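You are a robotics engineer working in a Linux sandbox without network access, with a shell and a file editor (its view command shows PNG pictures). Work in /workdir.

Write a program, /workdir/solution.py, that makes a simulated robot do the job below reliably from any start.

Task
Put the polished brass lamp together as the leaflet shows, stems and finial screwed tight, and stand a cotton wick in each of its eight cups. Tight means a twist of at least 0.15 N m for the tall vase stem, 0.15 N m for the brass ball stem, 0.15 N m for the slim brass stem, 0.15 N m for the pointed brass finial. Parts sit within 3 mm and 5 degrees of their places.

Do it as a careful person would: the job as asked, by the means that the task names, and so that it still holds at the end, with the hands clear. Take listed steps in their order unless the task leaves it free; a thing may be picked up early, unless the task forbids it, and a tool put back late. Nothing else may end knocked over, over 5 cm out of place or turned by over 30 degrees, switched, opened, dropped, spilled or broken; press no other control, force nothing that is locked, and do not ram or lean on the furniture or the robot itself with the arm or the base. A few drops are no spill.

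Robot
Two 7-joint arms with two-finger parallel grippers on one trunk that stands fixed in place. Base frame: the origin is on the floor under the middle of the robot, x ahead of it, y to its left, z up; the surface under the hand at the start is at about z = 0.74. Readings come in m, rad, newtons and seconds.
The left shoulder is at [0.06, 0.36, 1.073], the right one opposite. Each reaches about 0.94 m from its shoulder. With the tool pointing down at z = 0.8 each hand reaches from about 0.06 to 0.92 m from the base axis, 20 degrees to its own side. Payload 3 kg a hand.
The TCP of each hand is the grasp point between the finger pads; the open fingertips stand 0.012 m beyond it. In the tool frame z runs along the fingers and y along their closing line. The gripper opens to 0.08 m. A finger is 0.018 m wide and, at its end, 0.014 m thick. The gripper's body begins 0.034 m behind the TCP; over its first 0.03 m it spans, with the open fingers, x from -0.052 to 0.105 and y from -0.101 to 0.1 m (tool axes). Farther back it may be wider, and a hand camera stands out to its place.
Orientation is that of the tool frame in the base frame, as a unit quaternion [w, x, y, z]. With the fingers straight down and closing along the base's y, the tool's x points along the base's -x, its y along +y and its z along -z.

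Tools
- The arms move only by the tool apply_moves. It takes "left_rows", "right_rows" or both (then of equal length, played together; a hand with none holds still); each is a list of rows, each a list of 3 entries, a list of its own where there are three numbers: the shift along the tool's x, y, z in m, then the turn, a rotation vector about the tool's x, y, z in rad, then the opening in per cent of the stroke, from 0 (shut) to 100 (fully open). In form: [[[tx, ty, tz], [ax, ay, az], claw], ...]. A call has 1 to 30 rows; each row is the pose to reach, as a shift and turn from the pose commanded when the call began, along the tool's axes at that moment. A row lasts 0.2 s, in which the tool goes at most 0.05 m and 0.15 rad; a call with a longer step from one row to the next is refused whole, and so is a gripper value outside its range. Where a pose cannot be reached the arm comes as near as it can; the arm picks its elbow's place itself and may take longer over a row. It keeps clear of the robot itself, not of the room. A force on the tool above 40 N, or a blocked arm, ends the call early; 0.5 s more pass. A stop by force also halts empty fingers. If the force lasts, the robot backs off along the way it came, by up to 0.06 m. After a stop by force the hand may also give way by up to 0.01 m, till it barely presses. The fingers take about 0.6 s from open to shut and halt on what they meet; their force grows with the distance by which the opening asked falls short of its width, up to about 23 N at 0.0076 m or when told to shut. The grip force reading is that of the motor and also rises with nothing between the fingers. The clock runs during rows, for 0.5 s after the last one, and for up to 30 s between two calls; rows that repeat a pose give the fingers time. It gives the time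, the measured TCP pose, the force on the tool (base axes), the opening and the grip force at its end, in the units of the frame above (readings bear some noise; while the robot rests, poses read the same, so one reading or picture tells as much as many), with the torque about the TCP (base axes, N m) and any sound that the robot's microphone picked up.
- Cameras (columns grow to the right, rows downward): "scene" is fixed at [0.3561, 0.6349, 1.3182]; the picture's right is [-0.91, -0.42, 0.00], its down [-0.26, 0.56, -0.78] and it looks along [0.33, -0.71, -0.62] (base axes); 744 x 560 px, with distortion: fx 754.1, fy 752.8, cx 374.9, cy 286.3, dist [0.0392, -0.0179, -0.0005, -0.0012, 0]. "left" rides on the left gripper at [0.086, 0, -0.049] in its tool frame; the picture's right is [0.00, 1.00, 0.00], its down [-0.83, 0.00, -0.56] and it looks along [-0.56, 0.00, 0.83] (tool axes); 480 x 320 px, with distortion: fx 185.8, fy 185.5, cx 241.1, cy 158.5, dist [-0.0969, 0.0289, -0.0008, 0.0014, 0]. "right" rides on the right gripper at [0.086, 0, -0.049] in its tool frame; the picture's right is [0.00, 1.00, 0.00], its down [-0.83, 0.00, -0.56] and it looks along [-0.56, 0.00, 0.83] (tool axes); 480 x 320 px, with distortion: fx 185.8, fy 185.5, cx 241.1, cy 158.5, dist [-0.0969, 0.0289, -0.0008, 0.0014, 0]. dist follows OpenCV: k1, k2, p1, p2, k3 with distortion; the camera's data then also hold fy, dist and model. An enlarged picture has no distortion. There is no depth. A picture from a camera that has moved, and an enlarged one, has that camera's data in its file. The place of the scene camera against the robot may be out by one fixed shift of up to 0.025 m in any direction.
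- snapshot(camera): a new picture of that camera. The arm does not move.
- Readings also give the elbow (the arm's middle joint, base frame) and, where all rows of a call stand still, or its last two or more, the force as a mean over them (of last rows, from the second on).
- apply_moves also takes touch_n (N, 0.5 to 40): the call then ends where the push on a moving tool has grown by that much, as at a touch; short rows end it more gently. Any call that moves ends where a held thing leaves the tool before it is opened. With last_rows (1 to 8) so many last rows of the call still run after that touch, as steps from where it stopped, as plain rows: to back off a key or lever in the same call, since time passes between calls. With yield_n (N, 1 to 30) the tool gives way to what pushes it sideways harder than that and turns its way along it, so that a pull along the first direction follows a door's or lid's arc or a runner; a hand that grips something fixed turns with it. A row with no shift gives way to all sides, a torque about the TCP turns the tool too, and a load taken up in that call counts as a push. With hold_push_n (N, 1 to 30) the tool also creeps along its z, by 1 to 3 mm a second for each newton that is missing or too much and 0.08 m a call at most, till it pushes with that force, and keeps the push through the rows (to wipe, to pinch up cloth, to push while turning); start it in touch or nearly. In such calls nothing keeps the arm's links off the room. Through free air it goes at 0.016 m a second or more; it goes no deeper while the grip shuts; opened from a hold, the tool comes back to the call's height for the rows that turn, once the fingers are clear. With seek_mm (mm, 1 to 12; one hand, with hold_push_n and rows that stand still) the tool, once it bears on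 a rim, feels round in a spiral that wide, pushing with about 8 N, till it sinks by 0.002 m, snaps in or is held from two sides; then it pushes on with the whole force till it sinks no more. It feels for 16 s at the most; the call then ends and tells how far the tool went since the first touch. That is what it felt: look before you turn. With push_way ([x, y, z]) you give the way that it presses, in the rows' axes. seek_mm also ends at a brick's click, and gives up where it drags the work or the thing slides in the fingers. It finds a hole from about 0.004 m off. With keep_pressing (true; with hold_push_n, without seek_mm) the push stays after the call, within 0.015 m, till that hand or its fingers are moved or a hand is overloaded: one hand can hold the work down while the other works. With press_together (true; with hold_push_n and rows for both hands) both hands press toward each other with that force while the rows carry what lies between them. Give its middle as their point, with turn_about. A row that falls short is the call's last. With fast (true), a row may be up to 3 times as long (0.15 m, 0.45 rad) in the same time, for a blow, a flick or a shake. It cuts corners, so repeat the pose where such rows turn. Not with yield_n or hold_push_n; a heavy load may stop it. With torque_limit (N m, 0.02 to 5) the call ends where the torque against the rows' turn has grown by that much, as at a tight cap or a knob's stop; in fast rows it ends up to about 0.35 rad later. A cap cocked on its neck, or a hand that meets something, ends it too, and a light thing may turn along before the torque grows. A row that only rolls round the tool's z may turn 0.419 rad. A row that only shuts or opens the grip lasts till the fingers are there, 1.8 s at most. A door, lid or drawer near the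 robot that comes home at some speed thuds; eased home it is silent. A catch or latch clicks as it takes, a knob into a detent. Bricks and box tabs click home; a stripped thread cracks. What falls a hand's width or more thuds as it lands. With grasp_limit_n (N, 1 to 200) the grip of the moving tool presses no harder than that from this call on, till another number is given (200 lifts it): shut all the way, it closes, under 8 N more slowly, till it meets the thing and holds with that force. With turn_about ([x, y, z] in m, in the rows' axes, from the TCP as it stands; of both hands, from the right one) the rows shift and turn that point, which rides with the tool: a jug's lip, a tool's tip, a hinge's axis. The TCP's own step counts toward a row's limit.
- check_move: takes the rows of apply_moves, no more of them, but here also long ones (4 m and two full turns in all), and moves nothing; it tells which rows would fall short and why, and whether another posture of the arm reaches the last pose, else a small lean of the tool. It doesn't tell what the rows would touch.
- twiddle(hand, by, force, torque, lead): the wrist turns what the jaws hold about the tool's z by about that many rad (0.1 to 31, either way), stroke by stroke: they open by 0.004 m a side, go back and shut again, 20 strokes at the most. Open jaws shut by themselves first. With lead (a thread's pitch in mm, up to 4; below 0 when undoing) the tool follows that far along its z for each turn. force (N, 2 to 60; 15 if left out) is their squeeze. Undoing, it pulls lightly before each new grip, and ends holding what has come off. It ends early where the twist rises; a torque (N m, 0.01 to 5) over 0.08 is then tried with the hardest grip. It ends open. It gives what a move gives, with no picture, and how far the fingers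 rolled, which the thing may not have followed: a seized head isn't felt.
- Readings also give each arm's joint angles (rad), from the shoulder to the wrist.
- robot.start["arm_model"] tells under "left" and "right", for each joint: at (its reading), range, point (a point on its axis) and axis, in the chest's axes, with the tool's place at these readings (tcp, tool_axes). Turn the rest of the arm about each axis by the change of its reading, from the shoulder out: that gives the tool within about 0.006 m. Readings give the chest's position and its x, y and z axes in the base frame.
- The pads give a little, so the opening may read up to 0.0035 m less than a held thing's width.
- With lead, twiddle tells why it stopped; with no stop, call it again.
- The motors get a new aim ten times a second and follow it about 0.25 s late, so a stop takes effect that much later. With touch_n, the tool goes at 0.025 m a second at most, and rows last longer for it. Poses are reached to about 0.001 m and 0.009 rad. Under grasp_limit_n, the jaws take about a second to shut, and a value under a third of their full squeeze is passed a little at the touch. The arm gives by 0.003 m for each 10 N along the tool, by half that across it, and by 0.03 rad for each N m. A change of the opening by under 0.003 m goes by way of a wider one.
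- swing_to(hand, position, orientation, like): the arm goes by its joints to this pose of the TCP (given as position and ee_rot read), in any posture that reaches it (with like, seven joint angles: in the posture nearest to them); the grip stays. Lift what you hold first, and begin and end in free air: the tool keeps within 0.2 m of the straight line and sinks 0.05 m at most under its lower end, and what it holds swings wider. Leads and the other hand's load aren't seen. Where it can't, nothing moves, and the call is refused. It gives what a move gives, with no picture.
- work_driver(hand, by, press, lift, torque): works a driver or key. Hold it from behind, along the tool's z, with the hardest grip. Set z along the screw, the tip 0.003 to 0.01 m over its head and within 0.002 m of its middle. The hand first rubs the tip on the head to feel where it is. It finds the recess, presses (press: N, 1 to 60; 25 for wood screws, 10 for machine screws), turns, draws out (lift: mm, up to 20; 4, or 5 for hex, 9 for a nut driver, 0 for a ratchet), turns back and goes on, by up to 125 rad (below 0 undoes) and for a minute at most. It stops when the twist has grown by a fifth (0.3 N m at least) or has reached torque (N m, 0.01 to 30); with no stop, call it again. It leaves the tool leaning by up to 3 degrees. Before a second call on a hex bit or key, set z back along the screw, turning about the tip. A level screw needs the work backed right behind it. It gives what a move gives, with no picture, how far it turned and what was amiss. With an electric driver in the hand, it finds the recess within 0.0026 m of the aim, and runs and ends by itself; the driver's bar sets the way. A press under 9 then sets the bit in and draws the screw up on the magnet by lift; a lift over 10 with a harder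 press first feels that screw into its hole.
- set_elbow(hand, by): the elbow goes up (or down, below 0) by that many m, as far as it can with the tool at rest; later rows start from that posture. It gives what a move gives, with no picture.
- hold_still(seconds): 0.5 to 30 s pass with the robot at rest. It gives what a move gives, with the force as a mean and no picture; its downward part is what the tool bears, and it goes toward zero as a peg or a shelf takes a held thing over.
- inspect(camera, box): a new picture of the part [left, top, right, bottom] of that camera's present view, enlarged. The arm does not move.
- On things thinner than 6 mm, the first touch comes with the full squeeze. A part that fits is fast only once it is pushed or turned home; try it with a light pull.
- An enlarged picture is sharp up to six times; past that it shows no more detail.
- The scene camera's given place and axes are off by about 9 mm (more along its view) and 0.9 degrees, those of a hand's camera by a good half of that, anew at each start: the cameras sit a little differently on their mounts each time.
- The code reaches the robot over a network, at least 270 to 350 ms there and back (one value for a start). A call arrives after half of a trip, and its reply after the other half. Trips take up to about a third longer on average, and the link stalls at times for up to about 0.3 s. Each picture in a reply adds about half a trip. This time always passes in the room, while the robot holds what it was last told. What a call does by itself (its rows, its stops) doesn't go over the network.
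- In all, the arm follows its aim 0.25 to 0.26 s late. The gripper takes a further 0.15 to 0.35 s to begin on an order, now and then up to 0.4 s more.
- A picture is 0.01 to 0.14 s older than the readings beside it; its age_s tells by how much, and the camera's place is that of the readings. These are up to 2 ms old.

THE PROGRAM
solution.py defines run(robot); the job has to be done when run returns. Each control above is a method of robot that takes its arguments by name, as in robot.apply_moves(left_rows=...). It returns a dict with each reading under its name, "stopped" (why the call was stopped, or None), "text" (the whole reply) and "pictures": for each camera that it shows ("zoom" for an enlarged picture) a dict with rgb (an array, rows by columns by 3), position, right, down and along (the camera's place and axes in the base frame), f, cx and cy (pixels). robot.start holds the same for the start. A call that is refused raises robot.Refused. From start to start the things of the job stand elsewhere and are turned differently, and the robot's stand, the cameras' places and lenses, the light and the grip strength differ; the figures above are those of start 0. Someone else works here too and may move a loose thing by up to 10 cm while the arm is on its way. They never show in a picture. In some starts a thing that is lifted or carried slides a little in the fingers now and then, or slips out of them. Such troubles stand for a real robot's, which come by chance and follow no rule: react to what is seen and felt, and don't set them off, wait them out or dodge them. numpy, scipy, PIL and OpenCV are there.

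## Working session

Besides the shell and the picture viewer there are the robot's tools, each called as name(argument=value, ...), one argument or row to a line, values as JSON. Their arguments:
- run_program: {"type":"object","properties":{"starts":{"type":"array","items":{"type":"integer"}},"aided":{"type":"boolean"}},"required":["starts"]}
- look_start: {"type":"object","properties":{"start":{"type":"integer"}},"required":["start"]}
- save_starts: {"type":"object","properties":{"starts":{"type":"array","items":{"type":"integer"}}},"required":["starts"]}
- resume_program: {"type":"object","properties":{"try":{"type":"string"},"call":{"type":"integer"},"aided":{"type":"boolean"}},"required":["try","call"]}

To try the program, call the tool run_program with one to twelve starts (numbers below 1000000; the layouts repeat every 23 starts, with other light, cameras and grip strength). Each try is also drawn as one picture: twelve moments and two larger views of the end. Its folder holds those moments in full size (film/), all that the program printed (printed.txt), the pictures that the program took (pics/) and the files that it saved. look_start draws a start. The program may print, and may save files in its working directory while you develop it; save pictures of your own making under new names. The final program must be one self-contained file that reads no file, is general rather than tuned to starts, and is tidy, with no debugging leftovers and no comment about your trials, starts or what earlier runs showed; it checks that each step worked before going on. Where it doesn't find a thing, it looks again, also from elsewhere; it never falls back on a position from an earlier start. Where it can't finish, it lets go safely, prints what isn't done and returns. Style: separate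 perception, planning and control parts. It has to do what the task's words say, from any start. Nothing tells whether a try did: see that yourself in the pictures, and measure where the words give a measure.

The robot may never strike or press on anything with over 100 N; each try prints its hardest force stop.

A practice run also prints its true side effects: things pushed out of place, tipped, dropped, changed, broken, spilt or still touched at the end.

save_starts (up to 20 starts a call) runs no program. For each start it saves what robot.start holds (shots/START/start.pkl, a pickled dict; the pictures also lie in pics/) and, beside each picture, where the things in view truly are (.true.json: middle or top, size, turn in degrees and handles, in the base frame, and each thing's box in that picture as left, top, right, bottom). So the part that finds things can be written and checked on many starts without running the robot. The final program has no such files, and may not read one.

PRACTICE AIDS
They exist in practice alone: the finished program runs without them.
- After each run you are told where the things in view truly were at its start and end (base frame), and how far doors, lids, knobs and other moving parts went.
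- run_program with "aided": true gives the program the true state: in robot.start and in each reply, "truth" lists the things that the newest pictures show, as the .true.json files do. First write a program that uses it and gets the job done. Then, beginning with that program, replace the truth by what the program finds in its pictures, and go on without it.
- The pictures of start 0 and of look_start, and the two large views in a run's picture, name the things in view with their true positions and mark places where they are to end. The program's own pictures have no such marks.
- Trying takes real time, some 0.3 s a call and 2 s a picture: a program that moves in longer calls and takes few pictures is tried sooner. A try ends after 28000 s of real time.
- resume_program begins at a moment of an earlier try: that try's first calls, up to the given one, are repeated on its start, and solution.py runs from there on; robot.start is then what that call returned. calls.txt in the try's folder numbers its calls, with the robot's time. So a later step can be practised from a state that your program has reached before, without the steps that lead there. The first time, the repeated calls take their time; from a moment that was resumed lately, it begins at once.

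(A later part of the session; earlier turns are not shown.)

```bash
cd /workdir && cat src/a_head.py src/b_parts.py src/c_view.py
```

```text
"""Put the brass oil lamp together and stand a cotton wick in each of its cups.

The file has five parts: the lamp's parts, perception, planning, control and
the job itself. Lengths are in metres, except in outlines, which are in mm.
"""

import itertools
from collections import Counter
from contextlib import suppress
from dataclasses import dataclass, field, replace
from functools import cache, cached_property, partial

import cv2
import numpy as np
from scipy import ndimage
from scipy.optimize import linear_sum_assignment
from scipy.sparse.csgraph import dijkstra
from scipy.spatial import Delaunay, cKDTree
from scipy.spatial.transform import Rotation

MM = 0.001
UP = np.array([0.0, 0.0, 1.0])
TABLE_Z = 0.74
SIDES = ("left", "right")


class Trouble(Exception):
    """A step could not be done."""


def unit(vector):
    return vector / np.maximum(np.linalg.norm(vector, axis=-1, keepdims=True), 1e-12)


def turn(rotation_vector):
    return Rotation.from_rotvec(rotation_vector).as_matrix()


def wrap(angle, period=2 * np.pi):
    return (angle + period / 2) % period - period / 2


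@dataclass(frozen=True)
class Pose:
    """A place and the matrix whose columns are the axes there."""

    at: np.ndarray
    axes: np.ndarray = field(default_factory=lambda: np.eye(3))

    def __matmul__(self, other):
        return Pose(self.outward(other.at), self.axes @ other.axes)

    def outward(self, points):
        return points @ self.axes.T + self.at

    def inward(self, points):
        return (points - self.at) @ self.axes

    def inverse(self):
        return Pose(-self.at @ self.axes, self.axes.T)

    def shifted(self, shift):
        return Pose(self.at + shift, self.axes)

    @property
    def tilt(self):
        return np.arccos(np.clip(self.axes[2, 2], -1, 1))

    @property
    def yaw(self):
        return np.arctan2(self.axes[1, 0] - self.axes[0, 1], self.axes[0, 0] + self.axes[1, 1])


def on_table(point):
    return np.array([point[0], point[1], TABLE_Z])


def apart(one, other):
    """The level distance between points."""
    return np.linalg.norm(one[..., :2] - other[..., :2], axis=-1)


def upright(x, y, z, yaw=0.0):
    return Pose(np.array([x, y, z], float), turn(UP * yaw))


# --------------------------------------------------------------------------
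# The lamp's parts
# --------------------------------------------------------------------------

class Solid:
    """A body of revolution. Its outline (radius, height) runs from the bottom out, up and back in."""

    CELL = 0.25 * MM

    def __init__(self, outline, at=(0.0, 0.0, 0.0), blind=None):
        self.outline = np.array(outline, float) * MM
        self.at = np.array(at, float)
        self.blind = blind
        steps = np.diff(self.outline, axis=0)
        self.lengths = np.linalg.norm(steps, axis=1)
        self.normals = np.c_[steps[:, 1], -steps[:, 0]] / self.lengths[:, None]
        before, after = self.normals[:-1], self.normals[1:]
        self.bends = np.arctan2(before[:, 0] * after[:, 1] - before[:, 1] * after[:, 0], (before * after).sum(1))
        self.radius, self.height = self.outline.max(0)
        filled = np.zeros((int(self.height / self.CELL) + 6, int(self.radius / self.CELL) + 6), np.uint8)
        corners = np.round((self.outline / self.CELL + (0, 2)) * 16).astype(np.int32)
        cv2.fillPoly(filled, [corners], 1, shift=4)
        self.core = cv2.erode(filled, np.ones((3, 3), np.uint8)) > 0

    def holds(self, points):
        """Tell which points lie inside the body."""
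        local = points - self.at
        column = (np.hypot(local[..., 0], local[..., 1]) / self.CELL + 0.5).astype(int)
        row = (local[..., 2] / self.CELL + 2.5).astype(int)
        return self.core[np.clip(row, 0, len(self.core) - 1), np.minimum(column, self.core.shape[1] - 1)]

    def hides(self, points, eye):
        """Tell which points the body hides from the eye."""
        reach = np.hypot(self.radius, self.height / 2)
        ways = unit(eye - points)
        offsets = self.at + UP * self.height / 2 - points
        middle = (offsets * ways).sum(1)
        half = np.sqrt(np.maximum(reach ** 2 - (offsets ** 2).sum(1) + middle ** 2, 0))
        first, last = np.maximum(middle - half, MM), middle + half
        near = last > first
        hidden = np.zeros(len(points), bool)
        if near.any():
            along = np.linspace(first[near], last[near], int(np.clip(reach / MM * 1.5, 24, 80)), axis=1)
            hidden[near] = self.holds(points[near, None] + along[..., None] * ways[near, None]).any(1)
        return hidden

    def edges(self, eye, spacing):
        """Points on the creases and the limb as the eye sees them: places, tangents, outward ways, is-limb."""
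        local = eye - self.at
        distance, bearing = max(np.hypot(local[0], local[1]), 1e-6), np.arctan2(local[1], local[0])
        radial, axial = self.normals.T
        level = axial * (local[2] - self.outline[:-1, 1]) - radial * self.outline[:-1, 0]
        rows = []
        for i, (radius, height) in enumerate(self.outline[1:-1]):
            if radius < 0.5 * MM:
                continue
            count = max(12, int(2 * np.pi * radius / spacing))
            angles = (np.arange(count) + 0.5) * 2 * np.pi / count
            front = radial[i:i + 2, None] * distance * np.cos(angles) + level[i:i + 2, None] > 0
            limb = (front[0] != front[1]) & (self.bends[i] > 0)
            keep = limb | (front.all(0) & (abs(self.bends[i]) > 0.6))
            outward = unit(self.normals[i] + self.normals[i + 1])
            rows += [(a, radius, height, 0, 0, 1, *outward, edge) for a, edge in zip(angles[keep], limb[keep])]
        for i in np.flatnonzero(abs(level) < radial * distance):
            angle = np.arccos(-level[i] / (radial[i] * distance))
            count = int(self.lengths[i] / spacing + 0.7)
            step = self.outline[i + 1] - self.outline[i]
            for share, side in itertools.product((np.arange(count) + 0.5) / max(count, 1), (-1, 1)):
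                rows.append((side * angle, *(self.outline[i] + share * step), *unit(step), 0, *self.normals[i], 1))
        rows = np.array(rows, float).reshape(-1, 9)
        if self.blind is not None:
            rows = rows[abs(wrap(rows[:, 0] + bearing - self.blind[0])) > self.blind[1]]
        cos, sin = np.cos(rows[:, 0] + bearing), np.sin(rows[:, 0] + bearing)
        places = np.c_[rows[:, 1] * cos, rows[:, 1] * sin, rows[:, 2]] + self.at
        tangents = np.c_[rows[:, 3] * cos - rows[:, 5] * sin, rows[:, 3] * sin + rows[:, 5] * cos, rows[:, 4]]
        return places, tangents, np.c_[rows[:, 6] * cos, rows[:, 6] * sin, rows[:, 7]], rows[:, 8] > 0

    def rings(self, count):
        """The outline's corners swept round the axis, as circles of so many points."""
        angles = np.arange(count) * 2 * np.pi / count
        radii, heights = self.outline[:, :1], self.outline[:, 1:]
        return np.stack([radii * np.cos(angles), radii * np.sin(angles), heights + 0 * angles], -1) + self.at


@dataclass(frozen=True, eq=False)
class Part:
    """A kind of part.

    The seat is the height at which the next part rests on it. A part that can fall over has a balance: the height of
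    its centre of mass.
    """

    name: str
    solids: tuple
    seat: float = 0.0
    grip_height: float = 0.0
    grip_width: float = 0.0
    lead: float = 0.0
    balance: float = 0.0
    cups: tuple = ()

    @property
    def height(self):
        return max(solid.at[2] + solid.height for solid in self.solids)

    @property
    def radius(self):
        spout = SPOUT if self.cups else 0.0
        return max(np.hypot(*solid.at[:2]) + solid.radius for solid in self.solids) + spout

    @property
    def base_radius(self):
        return self.solids[0].outline[1, 0]

    def width_between(self, low, high):
        """How wide the part is at its widest between these heights."""
        core = self.solids[0].core[int(max(low, 0) / Solid.CELL) + 2:int(high / Solid.CELL) + 3]
        return 2 * (np.flatnonzero(core.any(0)).max() + 1) * Solid.CELL

    def lying(self, spot, heading, tilt):
        """Its pose when it lies on its side with its centre of mass over this spot."""
        axes = turn(UP * heading) @ turn([0, tilt, 0])
        height = (self.solids[0].outline @ (np.sin(tilt), -np.cos(tilt))).max()
        return Pose(spot - axes[:, 2] * self.balance * (1, 1, 0) + UP * height, axes)


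def stud(diameter, base, top):
    radius = 0.485 * diameter
    return [(radius, base), (radius, top - 0.13 * diameter), (0.39 * diameter, top), (0, top)]


def dish(name, bowl, count, ring, bore):
    """An oil dish: a hub in a bowl, with cups round its rim. The cups' spouts are left out."""
    hub = [(15.9, 8), (12.9, 11.4), (12.7, 28), (bore / 2, 28), (bore / 2, 0)]
    angles = np.arange(count) * 2 * np.pi / count
    places = [np.array([ring * np.cos(angle), ring * np.sin(angle), CUP_BASE]) * MM for angle in angles]
    solids = [Solid([(bore / 2, 0)] + bowl + hub)]
    solids += [Solid(CUP, place, (angle, 1.15)) for place, angle in zip(places, angles)]
    floors = tuple(place + UP * CUP[-1][1] * MM for place in places)
    return Part(name, tuple(solids), 28 * MM, 33.5 * MM, 25.4 * MM, cups=floors)


SPOUT = 7.5 * MM
CUP_BASE = 12.4
CUP = [(0, 0), (9.1, 0), (12.9, 2.3), (15.1, 9.1), (12.6, 9.1), (11.3, 2.8), (0, 2.8)]

FOOT = Part("lamp foot", (Solid(
    [(0, 0), (67.8, 0), (68, 4.4), (62.4, 5.7), (62.4, 10.9), (56.1, 15.1), (47, 22), (38, 28.5), (31, 34.5),
     (28.5, 39), (29.5, 40.5), (31, 42), (30.2, 45)] + stud(12, 45, 76)),), 45 * MM, 61 * MM, 12 * MM)
COLLAR = Part("bell collar", (Solid(
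    [(6.3, 0), (27.9, 0), (27.9, 7.2), (24, 13.8), (17.1, 20), (6.3, 20), (6.3, 0)]),), 20 * MM, 14 * MM, 56 * MM)
VASE = Part("tall vase stem", (Solid(
    [(0, 0), (15.7, 0), (15.7, 4), (14.4, 7.1), (14.8, 10), (17.7, 19.1), (18.4, 23.9), (17.6, 29), (16.6, 35),
     (13.9, 46), (12, 54), (12.5, 56.5), (16, 58.5), (16.1, 65)] + stud(10, 65, 90)),),
    65 * MM, 62 * MM, 32 * MM, 1.75, 32 * MM)
RING = Part("flat ring", (Solid(
    [(5.3, 0), (25, 0), (26.9, 1.8), (27.6, 5.2), (28, 9), (27.3, 11.2), (21, 13), (14, 14), (5.3, 14), (5.3, 0)]),),
    14 * MM, 14 * MM, 56 * MM)
BALL = Part("ball stem", (Solid(
    [(0, 0), (14.8, 0), (15, 3), (16.6, 5.9), (20.5, 11.9), (21.3, 15.9), (21.6, 20), (21.5, 24), (20.1, 28),
     (16.4, 34), (14.6, 36.8), (16.1, 40)] + stud(8, 40, 79)),), 40 * MM, 47 * MM, 32 * MM, 1.5, 22 * MM)
DISH5 = dish("five-cup dish", [(18, 0), (34, 5), (45, 12), (50, 17.7), (51.4, 20.5), (47.8, 20.5), (43, 14.5),
                               (35, 10.5), (25, 8.5)], 5, 62, 8.1)
SLIM = Part("slim stem", (Solid(
    [(0, 0), (12.7, 0), (12.7, 6), (11.4, 9), (11.2, 25.1), (12.8, 28.2), (13.6, 31), (13.1, 33.9), (11.2, 37),
     (11.4, 54), (12.5, 56.5), (14.8, 58.5), (15.2, 62)] + stud(6, 62, 101)),),
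    62 * MM, 68 * MM, 30 * MM, 1.25, 34 * MM)
DISH3 = dish("three-cup dish", [(15, 0), (23, 5), (29, 12), (33, 17.9), (34.4, 20.5), (30.6, 20.5), (28, 14.5),
                                (24, 10.5), (20, 8.5)], 3, 45, 6.0)
FINIAL = Part("finial", (Solid(
    [(0, 0), (12.8, 0), (12.3, 11), (13.9, 16.1), (15.3, 22), (14.8, 28), (13.3, 34.2), (7.8, 42.1), (4.5, 52),
     (1.5, 63.9), (0, 63.9)]),), 64 * MM, 32 * MM, 30 * MM, 1.0, 22 * MM)
WICK = Part("cotton wick", (Solid(
    [(0, 0), (7.2, 0), (9.4, 4), (9.6, 8), (9.4, 12.7), (7, 16), (4.6, 18), (3.4, 20), (2.8, 28.1), (1.1, 35.2),
     (0, 35.2)]),), 0.0, 19.5 * MM, 18.5 * MM, balance=9.5 * MM)
BRASS_PARTS = (FOOT, COLLAR, VASE, RING, BALL, DISH5, SLIM, DISH3, FINIAL)
ALL_PARTS = BRASS_PARTS + (WICK,) * 8
TURNS = 3


# --------------------------------------------------------------------------
# Perception
# --------------------------------------------------------------------------

class Camera:
    """What is learnt of a hand camera: how it sits on its mount, and what looks grey to it."""

    def __init__(self):
        self.mount = Pose(np.zeros(3))
        self.grey = np.ones(3, np.float32)
        self.margin = 8 * MM

    def learn_grey(self, views):
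        """Most of what is dim in pictures of the table is grey."""
        colours = np.concatenate([view.rgb[:view.size[1] // 2:4, ::4].reshape(-1, 3) for view in views]).astype(float)
        colours = colours[(colours.sum(1) > 90) & (colours.sum(1) < 400)]
        if len(colours):
            self.grey = np.median(colours / colours.mean(1, keepdims=True), axis=0).astype(np.float32)


class View:
    """One picture with its camera's geometry. Blockers tell which points the robot itself hides."""

    def __init__(self, picture, camera, blockers=()):
        self.camera = camera
        self.blockers = blockers
        self.rgb = picture["rgb"]
        self.size = np.array(self.rgb.shape[1::-1])
        axes = np.array([picture["right"], picture["down"], picture["along"]], float).T
        self.stated = Pose(np.array(picture["position"], float), Rotation.from_matrix(axes).as_matrix())
        self.focal = np.array([picture["f"], picture.get("fy", picture["f"])], float)
        self.centre = np.array([picture["cx"], picture["cy"]], float)
        self.dist = np.array(picture.get("dist", np.zeros(5)), float)

    @property
    def pose(self):
        return self.stated @ self.camera.mount

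    def pixels(self, local):
        """Project points given in the camera's own frame."""
        depth = np.maximum(local[..., 2], 1e-4)
        x, y = np.clip(local[..., 0] / depth, -3, 3), np.clip(local[..., 1] / depth, -3, 3)
        if self.dist.any():
            k1, k2, p1, p2, k3 = self.dist
            square = x * x + y * y
            gain = 1 + square * (k1 + square * (k2 + square * k3))
            x, y = (x * gain + 2 * p1 * x * y + p2 * (square + 2 * x * x),
                    y * gain + p1 * (square + 2 * y * y) + 2 * p2 * x * y)
        return np.stack([x, y], -1) * self.focal + self.centre

    def project(self, points):
        return self.pixels(self.pose.inward(points))

    def rays(self, pixels):
        """The ways in which these pixels look, in the base frame."""
        matrix = np.array([[self.focal[0], 0, self.centre[0]], [0, self.focal[1], self.centre[1]], [0, 0, 1]])
        flat = cv2.undistortPointsIter(np.array(pixels, float).reshape(-1, 1, 2), matrix, self.dist, None, None,
                                       (cv2.TERM_CRITERIA_COUNT, 20, 0))[:, 0]
        return unit(np.c_[flat, np.ones(len(flat))] @ self.pose.axes.T).reshape(*np.shape(pixels)[:-1], 3)

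    def onto_level(self, pixel, height):
        """The point at this height that the pixel shows."""
        ray = self.rays(pixel)
        return self.pose.at + ray * (height - self.pose.at[2]) / ray[2]

    def scale(self, point):
        """Pixels to the metre at this point."""
        return self.focal[0] / max(self.pose.inward(point)[2], 0.02)

    def shows(self, points, border=2):
        pixels = self.project(points)
        shown = ((pixels >= border) & (pixels < self.size - 1 - border)).all(-1)
        for blocker in self.blockers:
            shown &= ~blocker.hides(points, self.pose.at)
        return shown

    def colours(self, blur=0.0):
        balanced = self.rgb.astype(np.float32) / self.camera.grey
        return cv2.GaussianBlur(balanced, (0, 0), blur) if blur else balanced

    @cached_property
    def brass(self):
        """How much each pixel looks like brass, from 0 to 1."""
        red, green, blue = np.moveaxis(self.colours(0.7), -1, 0)
        yellow = (green - blue) / (red + green + blue + 25)
        redness = (red - green) / (np.abs(red - blue) + 10)
        brass = np.clip((yellow - 0.07) / 0.07, 0, 1) * np.clip((0.56 - redness + (yellow - 0.12) * 2) / 0.1, 0, 1)
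        glare = (self.rgb[..., 0] >= 250) & (self.rgb[..., 1] >= 235)
        labels, count = ndimage.label(glare)
        if count:
            grown = ndimage.grey_dilation(labels, size=(5, 5)) * ~glare
            warm = ndimage.sum_labels((red - blue) / (red + 20) - 0.22, grown, np.arange(1, count + 1))
            brass[np.r_[False, warm > 0][labels]] = 1
        return brass

    @cached_property
    def features(self):
        """Brightness and yellowness, scaled so that an edge counts alike in both."""
        red, green, blue = np.moveaxis(self.colours(0.8), -1, 0)
        total = red + green + blue
        return np.dstack([0.5 * np.log(total + 90), 2.5 * (green - blue) / (total + 45)])

    @cached_property
    def slopes(self):
        return slopes_of(self.features).reshape(*self.size[::-1], 4)


def slopes_of(features):
    """How each feature changes along the rows and down the columns."""
    return np.stack([cv2.Sobel(features, cv2.CV_32F, *order, scale=1 / 8) for order in ((1, 0), (0, 1))], -1)


def squareness(slopes, normals, noise):
    """How clearly there is an edge across these normals, from 0 to 1."""
    across = ((slopes * normals[..., None, :]).sum(-1) ** 2).sum(-1)
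    return (across / ((slopes ** 2).sum((-2, -1)) + noise ** 2)) ** 2


def sample(image, pixels):
    """Read an image between its pixels."""
    flat = pixels.reshape(-1, 2).astype(np.float32)
    padded = np.resize(flat, (-(-max(len(flat), 1) // 256), 256, 2))
    values = cv2.remap(image, padded, None, cv2.INTER_LINEAR, borderMode=cv2.BORDER_REPLICATE)
    return values.reshape(-1, *image.shape[2:])[:len(flat)].reshape(*pixels.shape[:-1], *image.shape[2:])


@dataclass
class Model:
    """Solids that move as one, and where they are."""

    solids: tuple
    pose: Pose

    def hides(self, points, eye):
        points, eye = self.pose.inward(points), self.pose.inward(eye)
        return np.any([solid.hides(points, eye) for solid in self.solids], axis=0)

    def edges(self, view, others=(), gap=6):
        """The edges in view, every gap pixels: points in the model's frame, outward normals, is-limb."""
        eye = view.pose.at
        spacing = max(gap / view.scale(self.pose.at), 0.8 * MM)
        found = [solid.edges(self.pose.inward(eye), spacing) for solid in self.solids]
        points, tangents, outward, limb = (np.concatenate(column) for column in zip(*found))
        places = self.pose.outward(points)
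        keep = view.shows(places, 4)
        for model in (self, *others):
            keep[keep] = ~model.hides(places[keep], eye)
        pixels = view.project(places[keep])
        along = unit(view.project(self.pose.outward(points[keep] + 1e-4 * tangents[keep])) - pixels)
        normals = np.c_[along[:, 1], -along[:, 0]]
        away = view.project(self.pose.outward(points[keep] + 1e-4 * outward[keep])) - pixels
        return points[keep], normals * np.where((normals * away).sum(1) < 0, -1, 1)[:, None], limb[keep]

    def silhouette(self, view):
        mask = np.zeros(view.size[::-1], np.uint8)
        for solid in self.solids:
            rings = np.round(view.project(self.pose.outward(solid.rings(24))) * 8).astype(np.int32)
            for i in range(len(rings) - 1):
                cv2.fillConvexPoly(mask, cv2.convexHull(rings[i:i + 2].reshape(-1, 2)), 1, shift=3)
        return mask


def find_edges(features, pixels, normals, reach):
    """Look along each normal for the clearest edge near by. Gives its offset in pixels and its clearness."""
    count = int(reach) + 2
    offsets = np.arange(-count, count + 1.0)
    across = np.array([-2.0, 0.0, 2.0])[:, None, None, None] * np.c_[normals[:, 1], -normals[:, 0]][:, None]
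    strips = sample(features, pixels[:, None] + offsets[:, None] * normals[:, None] + across).mean(0)
    slopes = np.linalg.norm(strips[:, 2:] - strips[:, :-2], axis=-1) / 2
    before, here, after = slopes[:, :-2], slopes[:, 1:-1], slopes[:, 2:]
    merit = np.sqrt(here) * ((here >= before) & (here > after)) / (1 + (offsets[2:-2] / (0.8 * reach)) ** 2)
    rows, best = np.arange(len(pixels)), merit.argmax(1)
    before, here, after = before[rows, best], here[rows, best], after[rows, best]
    fraction = np.clip(0.5 * (after - before) / np.maximum(2 * here - before - after, 1e-6), -0.5, 0.5)
    return offsets[2:-2][best] + fraction, np.clip((here - 0.006) / 0.018, 0, 1) * (merit[rows, best] > 0)


class Trace:
    """A model's edges matched to those of one picture."""

    def __init__(self, view, model, reach, others=()):
        self.view = view
        self.points, self.normals, self.limb = model.edges(view, others)
        self.scale = view.scale(model.pose.at)
        pixels = view.project(model.pose.outward(self.points))
        self.reach = np.clip(reach * self.scale, 2.5, 30)
        offsets, self.clear = find_edges(view.features, pixels, self.normals, self.reach)
        self.found = pixels + offsets[:, None] * self.normals

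    def misses(self, pose):
        """How far each edge in the picture lies outside the model's, in metres at the model."""
        return ((self.found - self.view.project(pose.outward(self.points))) * self.normals).sum(1) / self.scale

    def support(self, pose):
        """The share of the model's limb that the picture bears out."""
        close = abs(self.misses(pose)) < max(0.6 * MM, 1.0 / self.scale)
        return (self.clear * close)[self.limb].sum() / max(self.limb.sum(), 20)

    def detail(self, pose):
        """How exactly the picture shows all the model's edges. This tells parts of like outline apart."""
        return (self.clear * np.exp(-(self.misses(pose) / (0.3 * MM)) ** 2)).sum() / max(len(self.clear), 20)


def solve(misses, weights, widths, priors, rounds=4):
    """Robust least squares. The unknowns start at zero, and each is held there by its prior deviation."""
    values = np.zeros(len(priors))
    start = misses(values)
    slopes = np.stack([(misses(1e-5 * step) - start) / 1e-5 for step in np.eye(len(priors))], 1)
    for _ in range(rounds):
        errors = start + slopes @ values
        trust = weights / (widths ** 2 + errors ** 2) ** 2 * widths ** 2 / 4
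        system = slopes.T @ (slopes * trust[:, None]) + np.diag(np.asarray(priors) ** -2.0)
        values = np.linalg.solve(system, -slopes.T @ (trust * start))
    return values


def nudged(pose, step, pivot=0.0):
    """The pose after a shift and a turn (base axes) about the point at this height of its own axis."""
    centre = pose.outward(UP * pivot)
    rotation = turn(step[3:6])
    return Pose(centre + step[:3] + rotation @ (pose.at - centre), rotation @ pose.axes)


def fit(model, views, freedom, reach=3 * MM, others=(), pivot=0.0):
    """Fit a model to pictures. Freedom lists shifts and turns (6 numbers each) by which it may be out.

    Gives the pose and the share of the model's limb that the pictures bear out.
    """
    freedom = np.array(freedom, float)
    pose, traces = model.pose, []
    for width in np.geomspace(max(reach, 0.8 * MM), 0.8 * MM, 5):
        traces = [Trace(view, Model(model.solids, pose), width, others) for view in views]
        traces = [trace for trace in traces if len(trace.points) > 8]
        if not traces:
            return model.pose, 0.0
        weights = np.concatenate([trace.clear * np.where(trace.limb, 1, 0.5) for trace in traces])
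        widths = np.concatenate([np.full(len(trace.points), 0.4 * trace.reach / trace.scale) for trace in traces])

        def misses(values, pose=pose, traces=traces):
            moved = nudged(pose, values @ freedom, pivot)
            return np.concatenate([trace.misses(moved) for trace in traces])

        pose = nudged(pose, solve(misses, weights, widths, np.ones(len(freedom))) @ freedom, pivot)
    return pose, float(np.mean([trace.support(pose) for trace in traces]))


SLIDING = np.diag([5 * MM, 5 * MM, 0, 0, 0, 0.2])[[0, 1, 5]]
STANDING = np.diag([5 * MM, 5 * MM, 3 * MM, 0, 0, 0.2])[[0, 1, 2, 5]]
TUMBLING = np.diag([5 * MM, 5 * MM, 4 * MM, 0.2, 0.2, 0.2])
```

```bash
cd /workdir && cat src/d_find.py src/e_calib.py src/f_stereo.py
```

```text
@dataclass
class Fingers:
    """The fingers and the palm of a gripper, as far as they hide things from its camera."""

    tool: Pose
    opening: float
    margin: float = 2.5 * MM

    def hides(self, points, eye):
        half = self.opening / 2
        boxes = [((-0.035, -0.1, -0.07), (0.024, 0.1, -0.036))]
        for side in (-1, 1):
            boxes.append(((-0.009, side * half, -0.012), (0.009, side * (half + 0.014), 0.012)))
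            boxes.append(((-0.011, side * (half + 0.002), -0.04), (0.011, side * (half + 0.026), -0.01)))
        origin = self.tool.inward(eye)
        ways = self.tool.inward(points) - origin
        inverse = 1 / np.where(abs(ways) < 1e-9, 1e-9, ways)
        hidden = np.zeros(points.shape[:-1], bool)
        for corners in boxes:
            low = (np.min(corners, 0) - self.margin - origin) * inverse
            high = (np.max(corners, 0) + self.margin - origin) * inverse
            enter, leave = np.minimum(low, high).max(-1), np.maximum(low, high).min(-1)
            hidden |= (enter < leave) & (enter < 1) & (leave > 0)
        return hidden


class Cover:
    """Things that hide the table in one picture."""

    def __init__(self, view, things):
        self.view = view
        mask = np.zeros(view.size[::-1], np.uint8)
        for thing in things:
            mask |= thing.model.silhouette(view)
        self.mask = cv2.dilate(mask, np.ones((3, 3), np.uint8))

    def hides(self, points, _eye):
        return sample(self.mask, self.view.project(points)) > 0


@dataclass(eq=False)
class Thing:
    """A part, and where it was last seen."""

    part: Part
    pose: Pose

    @property
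    def model(self):
        return Model(self.part.solids, self.pose)

    @property
    def middle(self):
        return self.pose.outward(UP * self.part.height / 2)

    @property
    def ends(self):
        return self.pose.outward(np.outer((0, self.part.height), UP))

    @property
    def fallen(self):
        return self.pose.tilt > 0.3

    def floor_of(self, cup):
        return self.pose.outward(self.part.cups[cup])


AREA = np.array([[0.24, -0.70], [1.12, 0.70]])
CELL = 5 * MM


def area_grid(cell, height):
    """Points over the whole work area, one to a cell."""
    x, y = np.meshgrid(*(np.arange(low, high, cell) for low, high in AREA.T), indexing="ij")
    return np.dstack([x, y, np.full_like(x, height)])


def vote(views, images, points):
    """Average what the pictures hold at these points. Steep and near views count most."""
    total, weight = np.zeros(points.shape[:-1]), np.full(points.shape[:-1], 1e-6)
    for view, image in zip(views, images):
        rays = view.pose.at - points
        share = view.shows(points) * unit(rays)[..., 2] ** 2
        total += share * sample(image, view.project(points))
        weight += share
    return total / np.maximum(weight, 0.6)


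def match_silhouette(model, view, reach):
    """Slide a model's silhouette over the picture's brass. Gives how well it fits (up to 1) and the level shift there."""
    shape = model.silhouette(view)
    left, top, width, height = cv2.boundingRect(shape)
    if width < 3 or height < 3:
        return 0.0, np.zeros(3)
    scale = view.scale(model.pose.at)
    band, slack = int(max(3, 0.007 * scale)), int(max(1, reach * scale))
    border = band + slack
    shape = np.pad(shape[top:top + height, left:left + width], band)
    near = cv2.dilate(shape, cv2.getStructuringElement(cv2.MORPH_ELLIPSE, (2 * band + 1,) * 2)) - shape
    window = np.pad(view.brass, border, mode="edge")[top:top + height + 2 * border, left:left + width + 2 * border]
    common, stray = (cv2.matchTemplate(window, t.astype(np.float32), cv2.TM_CCORR) for t in (shape, near))
    overlap = common / (shape.sum() + stray)
    row, column = np.unravel_index(overlap.argmax(), overlap.shape)
    middle = model.pose.outward(np.mean([solid.at + UP * solid.height * 0.3 for solid in model.solids], axis=0))
    found = view.onto_level(view.project(middle) + (column - slack, row - slack), middle[2])
    return float(overlap.max()), found - middle


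def postures(part, spot, fallen):
    """The poses that a part may have on this spot: a dish in all its turns, and lying down if it may have fallen."""
    yaws = np.linspace(0, 2 * np.pi / len(part.cups), 9)[:-1] if part.cups else [0.0]
    poses = [upright(*spot, yaw) for yaw in yaws]
    if fallen and part.balance:
        poses += [part.lying(spot, heading, 1.68) for heading in np.arange(16) * np.pi / 8]
    return poses


def best_match(part, poses, views, reach):
    """Match a brass part to pictures, near each of these poses. Gives the best fit and the pose that goes with it."""
    results = []
    for pose in poses:
        overlaps, shifts = zip(*(match_silhouette(Model(part.solids, pose), view, reach) for view in views))
        results.append((np.mean(overlaps), pose.shifted(np.median(shifts, axis=0))))
    return max(results, key=lambda result: result[0])


def clearest(views, point, count, border=18):
    """The views that show this point largest."""
    around = point + np.array([[0, 0, 0], [0, 0, 0.05], [0.02, 0, 0], [-0.02, 0, 0], [0, 0.02, 0], [0, -0.02, 0]])
    showing = [view for view in views if view.shows(around, border).all()]
    return sorted(showing, key=lambda view: np.linalg.norm(view.pose.at - point))[:count]


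def brass_spots(views):
    """Places on the table where the pictures agree that something of brass stands, and the areas there."""
    cell = 4 * MM
    grid = area_grid(cell, TABLE_Z + 8 * MM)
    agreed = vote(views, [view.brass for view in views], grid)
    labels, count = ndimage.label(ndimage.binary_opening(agreed > 0.72, np.ones((3, 3))))
    spots = [on_table(grid[labels == label].mean(0)) for label in range(1, count + 1)]
    return list(zip(spots, np.bincount(labels.ravel())[1:] * cell ** 2))


def guess_brass(views, parts, fallen=False):
    """For each brass spot, list the things that it may be, each with how well it fits, the best first."""
    guesses = []
    for spot, area in brass_spots(views):
        chosen, options = clearest(views, spot, 5), []
        for part in parts:
            if chosen and 0.2 < area / (np.pi * part.solids[0].radius ** 2) < (8 if fallen else 4):
                poses = postures(part, spot, fallen)
                matches = [best_match(part, group, chosen, 0.025) for group in ([poses] if part.cups else zip(poses))]
                options += [(overlap, Thing(part, pose)) for overlap, pose in matches]
        options = sorted((option for option in options if option[0] > 0.35), key=lambda option: -option[0])
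        if options:
            guesses.append(options)
    return guesses


def share_out(guesses, least):
    """Give each part to one spot at most, so that all fit best together. Gives the fits and the things."""
    parts = list(dict.fromkeys(thing.part for options in guesses for _, thing in options))
    scores, things = np.zeros((len(guesses), len(parts))), {}
    for i, options in enumerate(guesses):
        for score, thing in sorted(options, key=lambda option: option[0]):
            pair = i, parts.index(thing.part)
            scores[pair], things[pair] = score, thing
    return [(scores[pair], things[pair]) for pair in zip(*linear_sum_assignment(-scores)) if scores[pair] > least]


def slide_edges(model, view, reach, others=()):
    """Slide a model's limb over the picture's edges. Gives the level shift at which they match best."""
    points, normals, limb = model.edges(view, others)
    if limb.sum() < 10:
        return np.zeros(3)
    every = 1 + limb.sum() // 120
    points, normals = model.pose.outward(points[limb][::every]), normals[limb][::every]
    middle = points.mean(0)
    shrink = min(1.0, 1 / (0.8 * MM * view.scale(middle)))
    features = cv2.resize(view.features, None, fx=shrink, fy=shrink, interpolation=cv2.INTER_AREA)
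    slack = int(reach * view.scale(middle) * shrink) + 1
    slopes = np.pad(slopes_of(features), [(slack + 1,) * 2] * 2 + [(0, 0)] * 2)
    corners = ((view.project(points) + 0.5) * shrink + 1).astype(int)
    score = sum(squareness(slopes[row:row + 2 * slack + 1, column:column + 2 * slack + 1], normal, 0.02)
                for (column, row), normal in zip(corners, normals.astype(np.float32)))
    row, column = np.unravel_index(cv2.GaussianBlur(score, (0, 0), 1).argmax(), score.shape)
    return view.onto_level(view.project(middle) + np.array([column - slack, row - slack]) / shrink, middle[2]) - middle


def looks_right(model, part, view, others=()):
    """The share of a part's surface in view that has the colour of its kind, brass or cotton."""
    rows, columns = np.nonzero(cv2.erode(model.silhouette(view), np.ones((5, 5), np.uint8)))
    every = 1 + len(rows) // 300
    pixels = np.c_[columns[::every], rows[::every]].astype(float)
    if len(pixels) < 5:
        return 0.0
    depth = np.linalg.norm(model.pose.outward(UP * part.height / 2) - view.pose.at)
    points = view.pose.at + view.rays(pixels) * depth
    seen = view.shows(points)
    for other in others:
        seen &= ~other.hides(points, view.pose.at)
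    brass = sample(view.brass, pixels[seen])
    if part is WICK:
        paleness = view.colours().min(-1)
        pale = sample(paleness, pixels[seen]) > min(0.9 * np.quantile(paleness, 0.3), 50)
        return float(((1 - brass) * pale).sum() / max(seen.sum(), 5))
    return float(brass.sum() / max(seen.sum(), 5))


def locate(thing, view, reach, others=()):
    """Find a thing that is within reach of its pose. Gives its pose and how well the picture bears it out."""
    part = thing.part
    starts = [thing.pose, thing.pose.shifted(slide_edges(thing.model, view, reach, others))]
    if part is not WICK:
        turned = postures(part, thing.pose.at, False)
        if thing.fallen:
            turned = [nudged(thing.pose, np.r_[0, 0, 0, UP * yaw], part.balance) for yaw in np.arange(-3, 4) * 0.1]
        starts.append(best_match(part, turned, [view], reach)[1])
    results = []
    for start in starts:
        pose, support = fit(Model(part.solids, start), [view], SLIDING, 2.5 * MM, others, part.balance)
        colour = looks_right(Model(part.solids, pose), part, view, others)
        results.append((pose, support * min(1.0, colour / 0.6)))
    return max(results, key=lambda result: result[1])


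def triangulate(thing, views, others=()):
    """Fit a thing to pictures from several places, with its height free, and its tilt too if it has fallen."""
    ray = thing.middle - views[-1].pose.at
    tilts = (0.0, -0.2, 0.2) if thing.fallen else (0.0,)
    results = []
    for rise, tilt in itertools.product((0.0, -4 * MM, 4 * MM), tilts):
        step = np.r_[ray * rise / ray[2], unit(np.cross(UP, thing.pose.axes[:, 2])) * tilt]
        start = Model(thing.part.solids, nudged(thing.pose, step, thing.part.balance))
        results.append(fit(start, views, TUMBLING if thing.fallen else STANDING, 2 * MM, others, thing.part.balance))
        if results[-1][1] > 0.85:
            break
    pose = max(results, key=lambda result: result[1])[0]
    rise = pose.at[2] - thing.pose.at[2]
    return pose.shifted(-ray * rise / ray[2]) if abs(rise) < 2 * MM and not thing.fallen else pose


def cup_floor(dish, cup, view, others=()):
    """Where a picture shows the middle of a cup's floor."""
    pose, support = fit(Model((dish.part.solids[1 + cup],), dish.pose), [view], SLIDING[:2] * 0.3, 2 * MM, others)
    return replace(dish, pose=pose if support > 0.4 else dish.pose).floor_of(cup)


def lean_of(thing, view, others=()):
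    """How far a picture shows a thing to lean."""
    return fit(thing.model, [view], TUMBLING[[0, 1, 3, 4]], 2 * MM, others, thing.part.balance)[0].tilt


def recognise(thing, view, others=()):
    """Tell how surely an enlarged picture shows this thing about where it is thought to be, and where it is."""
    pose, support = locate(thing, view, 0.012, others)
    if thing.part is not WICK:
        support *= 0.5 + 0.8 * Trace(view, Model(thing.part.solids, pose), MM, others).detail(pose)
    return support, Thing(thing.part, pose)


def covered(place, things):
    """Tell whether one of these things stands on this place of the table."""
    return any(apart(place, thing.pose.at) < thing.part.solids[0].radius + 6 * MM
               for thing in things if thing.pose.at[2] < TABLE_Z + 0.02)


def refit_held(thing, tool, view, loose=False):
    """Fit a part that may have slid or swung between the fingers. Gives its pose and the support now and before.

    A loose hold, on a thin end, may let it lean any way.
    """
    x, y, z = tool.axes.T
    still = np.zeros(3)
    freedom = [[*x * 1.5 * MM, *still], [*z * 2 * MM, *still], [*y * 0.3 * MM, *still], [*still, *y * 0.08],
               [*still, *x * (0.1 if loose else 0.015)], [*still, *z * 0.05]]
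    pivot = np.clip(thing.pose.inward(tool.at)[2], 0, thing.part.height)
    before = Trace(view, thing.model, MM).support(thing.pose)
    best = fit(thing.model, [view], freedom, 2.5 * MM, pivot=pivot)
    steps = [np.r_[z * slide, y * swing + x * lean] for slide in (0, 5 * MM, 0.01, 0.016)
             for swing in (0, -0.15, 0.15, -0.35, 0.35, -0.6, 0.6) for lean in ((0, -0.3, 0.3) if loose else (0,))]
    for step in steps[1:]:
        if best[1] < (0.85 if thing.part is WICK else 0.55):
            start = Model(thing.part.solids, nudged(thing.pose, step, pivot))
            best = max(best, fit(start, [view], freedom, 2.5 * MM, pivot=pivot), key=lambda result: result[1])
    return *best, before


def pale_spots(dish, view, others):
    """Places in a dish where a picture shows a patch that is pale and not brass, the largest first."""
    inside = cv2.erode(dish.model.silhouette(view), np.ones((3, 3), np.uint8)) > Cover(view, others).mask
    paleness = view.colours(1).min(-1)
    pale = inside & (view.brass < 0.3) & (paleness > np.quantile(paleness[inside], 0.6) if inside.any() else False)
    labels = ndimage.label(ndimage.binary_opening(pale, np.ones((3, 3))))[0]
    areas = np.bincount(labels.ravel())[1:] / view.scale(dish.pose.at) ** 2
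    spots = []
    for label in np.argsort(-areas)[:3]:
        if areas[label] > (8 * MM) ** 2:
            pixel = np.argwhere(labels == label + 1).mean(0)[::-1]
            spots.append(view.onto_level(pixel, dish.pose.at[2] + 0.022) - UP * 0.01)
    return spots


def bright_table(views):
    """For each cell of the work area, the share of pictures in which it is much brighter than the table."""
    grid = area_grid(CELL, TABLE_Z)
    middle = grid[20:120, 60:220].reshape(-1, 3)
    images = []
    for view in views:
        grey = view.colours(1).mean(2)
        table = sample(grey, view.project(middle[view.shows(middle)]))
        images.append((grey > 1.8 * np.quantile(table if len(table) else grey, 0.35) + 10).astype(np.float32))
    return vote(views, images, grid)


def calibrate(sightings):
    """Adjust the cameras' mounts and the things' poses till all pictures agree.

    Sightings are pairs of a view and a brass thing in it that stands on the table.
    """
    traces = []
    for view, thing in sightings:
        pose, support = locate(thing, view, 0.02)
        pose, support = fit(Model(thing.part.solids, pose), [view], STANDING, 2 * MM)
        if support > 0.3:
            if thing.part.cups:
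                slip = wrap(pose.yaw - thing.pose.yaw, 2 * np.pi / len(thing.part.cups))
                pose = upright(*pose.at, thing.pose.yaw + slip)
            traces.append((Trace(view, Model(thing.part.solids, pose), MM), thing))
    if not traces:
        raise Trouble("no brass part could be made out")
    cameras = list(dict.fromkeys(trace.view.camera for trace, _ in traces))
    things = list(dict.fromkeys(thing for _, thing in traces))
    priors = np.r_[np.tile([0.006] * 3 + [0.012] * 3, len(cameras)), np.tile([0.02, 0.02, 0.2], len(things))]

    for width in np.array([10, 4, 1.5, 0.8, 0.5, 0.4, 0.3]) * MM:
        if width < MM:
            traces = [(Trace(trace.view, thing.model, 2.5 * width), thing) for trace, thing in traces]
        mounts, poses = [camera.mount for camera in cameras], [thing.pose for thing in things]

        def misses(values, mounts=mounts, poses=poses, traces=traces):
            for camera, mount, step in zip(cameras, mounts, values[:6 * len(cameras)].reshape(-1, 6)):
                camera.mount = mount @ Pose(step[:3], turn(step[3:]))
            for thing, pose, (x, y, yaw) in zip(things, poses, values[6 * len(cameras):].reshape(-1, 3)):
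                thing.pose = nudged(pose, np.array([x, y, 0, 0, 0, yaw * bool(thing.part.cups)]))
            return np.concatenate([trace.misses(thing.pose) for trace, thing in traces])

        weights = np.concatenate([trace.clear * np.where(trace.limb, 1, 0.5) * 40 / max(len(trace.points), 40)
                                  for trace, _ in traces])
        widths = np.concatenate([np.full(len(trace.points), max(width, 0.8 / trace.scale)) for trace, _ in traces])
        misses(solve(misses, weights, widths, priors))
    for camera in cameras:
        camera.margin = 2.5 * MM

class Plain:
    """A whole picture made grey and free of distortion, for matching with others."""

    WINDOW = (5, 5)

    def __init__(self, view):
        self.pose = view.pose
        self.size = tuple(int(n) for n in view.size)
        focal = 0.92 * view.focal[0]
        self.matrix = np.array([[focal, 0, self.size[0] / 2], [0, focal, self.size[1] / 2], [0, 0, 1]])
        columns, rows = np.meshgrid(np.arange(self.size[0]), np.arange(self.size[1]))
        local = np.dstack([columns, rows, np.ones_like(rows)]) @ np.linalg.inv(self.matrix).T
        self.rays = (local @ self.pose.axes.T).astype(np.float32)
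        self.grey = sample(np.log(view.colours(0.6).mean(2) + 30), view.pixels(local))
        self.usable = view.shows(self.pose.outward(local)).astype(np.uint8)
        self.usable = cv2.erode(self.usable, np.ones(self.WINDOW, np.uint8), borderValue=0)
        self.grey -= cv2.GaussianBlur(self.grey, (0, 0), 4)
        self.mean = cv2.blur(self.grey, self.WINDOW)
        self.spread = np.sqrt(np.maximum(cv2.blur(self.grey ** 2, self.WINDOW) - self.mean ** 2, 0))

    def likeness(self, other, height, chosen):
        """How alike the two pictures are at the chosen pixels, if these lie at this height. Also where that is known."""
        shift = np.outer(self.pose.at - other.pose.at, UP) / (height - self.pose.at[2])
        warp = other.matrix @ other.pose.axes.T @ (np.eye(3) + shift) @ self.pose.axes @ np.linalg.inv(self.matrix)
        grey = cv2.warpPerspective(other.grey, warp, self.size, flags=cv2.INTER_LINEAR | cv2.WARP_INVERSE_MAP)
        known = cv2.warpPerspective(other.usable, warp, self.size, flags=cv2.INTER_NEAREST | cv2.WARP_INVERSE_MAP)
        mean, square, product = (cv2.blur(image, self.WINDOW).ravel()[chosen]
                                 for image in (grey, grey * grey, grey * self.grey))
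        spread = np.sqrt(np.maximum(square - mean ** 2, 0) + 1e-4)
        likeness = (product - mean * self.mean.ravel()[chosen]) / (spread * self.spread.ravel()[chosen])
        return np.maximum(likeness, 0), known.ravel()[chosen]

    def points(self, others):
        """Sweep a level plane upward and place each edge of the picture where the others match it best."""
        rays = self.rays.reshape(-1, 3)
        edges = cv2.Canny(np.clip(128 + 200 * self.grey, 0, 255).astype(np.uint8), 25, 50, L2gradient=True)
        chosen = np.flatnonzero(((edges > 0) & (self.spread > 0.025) & (self.usable > 0)).ravel() & (rays[:, 2] < -0.2))
        depth = self.pose.at[2] - TABLE_Z
        heights = self.pose.at[2] - np.geomspace(depth + 0.015, 0.11, 70)
        scores = np.zeros((len(heights), len(chosen)), np.float32)
        for row, height in zip(scores, heights):
            likeness, known = np.array([self.likeness(other, height, chosen) for other in others]).swapaxes(0, 1)
            row[:] = ((likeness * known).sum(0) + 0.3) / (known.sum(0) + 0.8) * (known.sum(0) >= 2)
        best = scores[1:-1].argmax(0) + 1
        below, peak, above = (scores[best + step, np.arange(len(chosen))] for step in (-1, 0, 1))
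        fraction = np.clip(0.5 * (above - below) / np.maximum(2 * peak - below - above, 1e-6), -0.5, 0.5)
        found = np.interp(best + fraction, np.arange(len(heights)), heights)
        elsewhere = abs(heights[:, None] - heights[best]) > 0.015
        sure = peak > np.maximum(0.6, (scores * elsewhere).max(0) + 0.06)
        rays = rays[chosen[sure]]
        return self.pose.at + rays * ((found[sure] - self.pose.at[2]) / rays[:, 2])[:, None]


def stereo_points(views):
    """Points on the edges of all that stands on the table, kept where several pictures agree on them."""
    plains = [Plain(view) for view in views]
    clouds = []
    for plain in plains:
        def unlikeness(other, plain=plain):
            span = np.linalg.norm(other.pose.at - plain.pose.at)
            return span + 0.15 * np.linalg.norm(other.pose.axes[:, 2] - plain.pose.axes[:, 2]) + (span < 0.03)

        cloud = plain.points(sorted(plains, key=unlikeness)[:5])
        clouds.append(cloud[((cloud[:, :2] > AREA[0]) & (cloud[:, :2] < AREA[1])).all(1)])
    points = np.concatenate(clouds)
    agreed = sum(np.isfinite(cKDTree(cloud).query(points, k=[2], distance_upper_bound=5 * MM)[0][:, 0])
                 for cloud in clouds)
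    return points[agreed >= 3]


@dataclass
class Board:
    """A leaflet that leans on its stand. The pose is on its lower edge, with y up its face and z out of it."""

    pose: Pose
    width: float
    length: float = 0.32

    def holds(self, points):
        """Tell which points lie on it or behind it."""
        local = self.pose.inward(points)
        return (abs(local[..., 0]) < self.width / 2 + 0.012) & (local[..., 2] < 0.012)

    def hides(self, points, eye):
        points, eye = self.pose.inward(points), self.pose.inward(eye)
        crossing = points + (eye - points) * points[..., 2:] / np.minimum(points[..., 2:] - eye[2], -1e-9)
        return (points[..., 2] < 0) & (abs(crossing[..., 0]) < self.width / 2) & (crossing[..., 1] < self.length)

    def distance(self, points):
        """How far these points are from it, with all that is behind it taken as solid."""
        local = self.pose.inward(points)
        over = points[..., 2] - TABLE_Z - self.length * self.pose.axes[2, 1]
        ahead, aside = np.maximum(local[..., 2], over), abs(local[..., 0]) - self.width / 2
        return np.hypot(np.maximum(ahead, 0), np.maximum(aside, 0)) + np.minimum(np.maximum(ahead, aside), 0)


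def find_boards(points):
    """Leaflets that lean on their stands."""
    boards = []
    chance = np.random.default_rng(0)
    points = points[points[:, 2] > TABLE_Z + 0.025]
    while len(points) > 300:
        trios = points[cKDTree(points).query(points[chance.integers(len(points), size=600)], k=300)[1]]
        trios = trios[np.arange(600)[:, None], chance.integers(100, 300, size=(600, 3))]
        normals = unit(np.cross(trios[:, 1] - trios[:, 0], trios[:, 2] - trios[:, 0]))
        normals *= np.sign(normals[:, 2:])
        counts = [(abs((points - trio[0]) @ normal) < 3 * MM).sum() * (0.25 < normal[2] < 0.75)
                  for trio, normal in zip(trios, normals)]
        middle, normal = trios[np.argmax(counts), 0], normals[np.argmax(counts)]
        for width in (4 * MM, 3 * MM, 3 * MM, 2.5 * MM):
            across = unit(np.cross(UP, normal))
            near = points[abs((points - middle) @ normal) < width]
            places = np.sort(near @ across)
            run = max(np.split(places, np.flatnonzero(np.diff(places) > 0.06) + 1), key=len)
            near = near[(near @ across >= run[0]) & (near @ across <= run[-1])]
            if len(near) < 300:
                return boards
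            middle = near.mean(0)
            normal = np.linalg.svd(near - middle, full_matrices=False)[2][2]
            normal *= np.sign(normal[2])
        low, high = np.quantile((near - middle) @ across, [0.002, 0.998])
        slope = np.cross(normal, across)
        if high - low < 0.12 or not 0.25 < normal[2] < 0.75 or np.ptp(near @ slope) < 0.05:
            return boards
        foot = middle + across * (low + high) / 2 + slope * (TABLE_Z - middle[2]) / slope[2]
        boards.append(Board(Pose(foot, np.c_[across, slope, normal]), high - low + 4 * MM))
        points = points[~boards[-1].holds(points)]
    return boards


def rate_wick(views, spot):
    """Tell how well the pictures show a wick's limb near this spot, on the table or just above it, and where."""
    shifts = np.array(list(itertools.product(range(-4, 5, 2), range(-4, 5, 2), (0, 4)))) * MM
    ratings = []
    for view in clearest(views, spot, 6, 8):
        points, normals, limb = Model(WICK.solids, Pose(spot)).edges(view, gap=1.5)
        if limb.sum() > 8:
            slopes = sample(view.slopes, view.project(spot + points[limb] + shifts[:, None]))
            ratings.append(squareness(slopes.reshape(len(shifts), -1, 2, 2), normals[limb], 0.01).mean(1))
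    if not ratings:
        return 0.0, spot
    rating = np.sort(ratings, axis=0)[len(ratings) // 3:].mean(0)
    return rating.max(), spot + shifts[rating.argmax()]


def wick_spots(views, allowed, least):
    """Places where a wick seems to be, the likeliest first. Seen from above, a wick is a small round edge."""
    cell, reach = 2.4 * MM, 4
    grid = area_grid(cell, TABLE_Z + 0.009)
    total, weight = np.zeros((2, *grid.shape[:2]))
    for view in views:
        steepness = unit(view.pose.at - grid)[..., 2]
        rows, columns = np.nonzero(steepness > 0.78)
        window = np.s_[rows.min():rows.max(), columns.min():columns.max()]
        slopes = slopes_of(sample(view.features, view.project(grid[window])))
        share = view.shows(grid[window]) * (steepness[window] > 0.78) * steepness[window] ** 4
        for angle in np.arange(6) * np.pi / 6:
            normal = np.array([np.cos(angle), np.sin(angle)], np.float32)
            edge, step = squareness(slopes, normal, 0.008), np.round(reach * normal[::-1]).astype(int)
            total[window] += share * (np.roll(edge, step, (0, 1)) + np.roll(edge, -step, (0, 1))) / 12
        weight[window] += share
    score = total / np.maximum(weight, 0.5)
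    peaks = np.argwhere((score == ndimage.maximum_filter(score, 9)) & (score > 0.25))
    spots = [on_table(grid[i, j]) for i, j in peaks[np.argsort(-score[tuple(peaks.T)])]]
    rated = [rate_wick(views, spot) for spot in itertools.islice(filter(allowed, spots), 24)]
    return [spot for rating, spot in sorted(rated, key=lambda pair: -pair[0]) if rating > least]


def surest_wicks(results, known):
    """Pick the wicks from examined spots, the surest first, each at a place of its own."""
    wicks = list(known)
    for support, thing in sorted((option for options in results for option in options), key=lambda option: -option[0]):
        if support > 0.58 and all(np.linalg.norm(thing.middle - other.middle) > 0.017 for other in wicks):
            wicks.append(thing)
    return wicks[len(known):]
```

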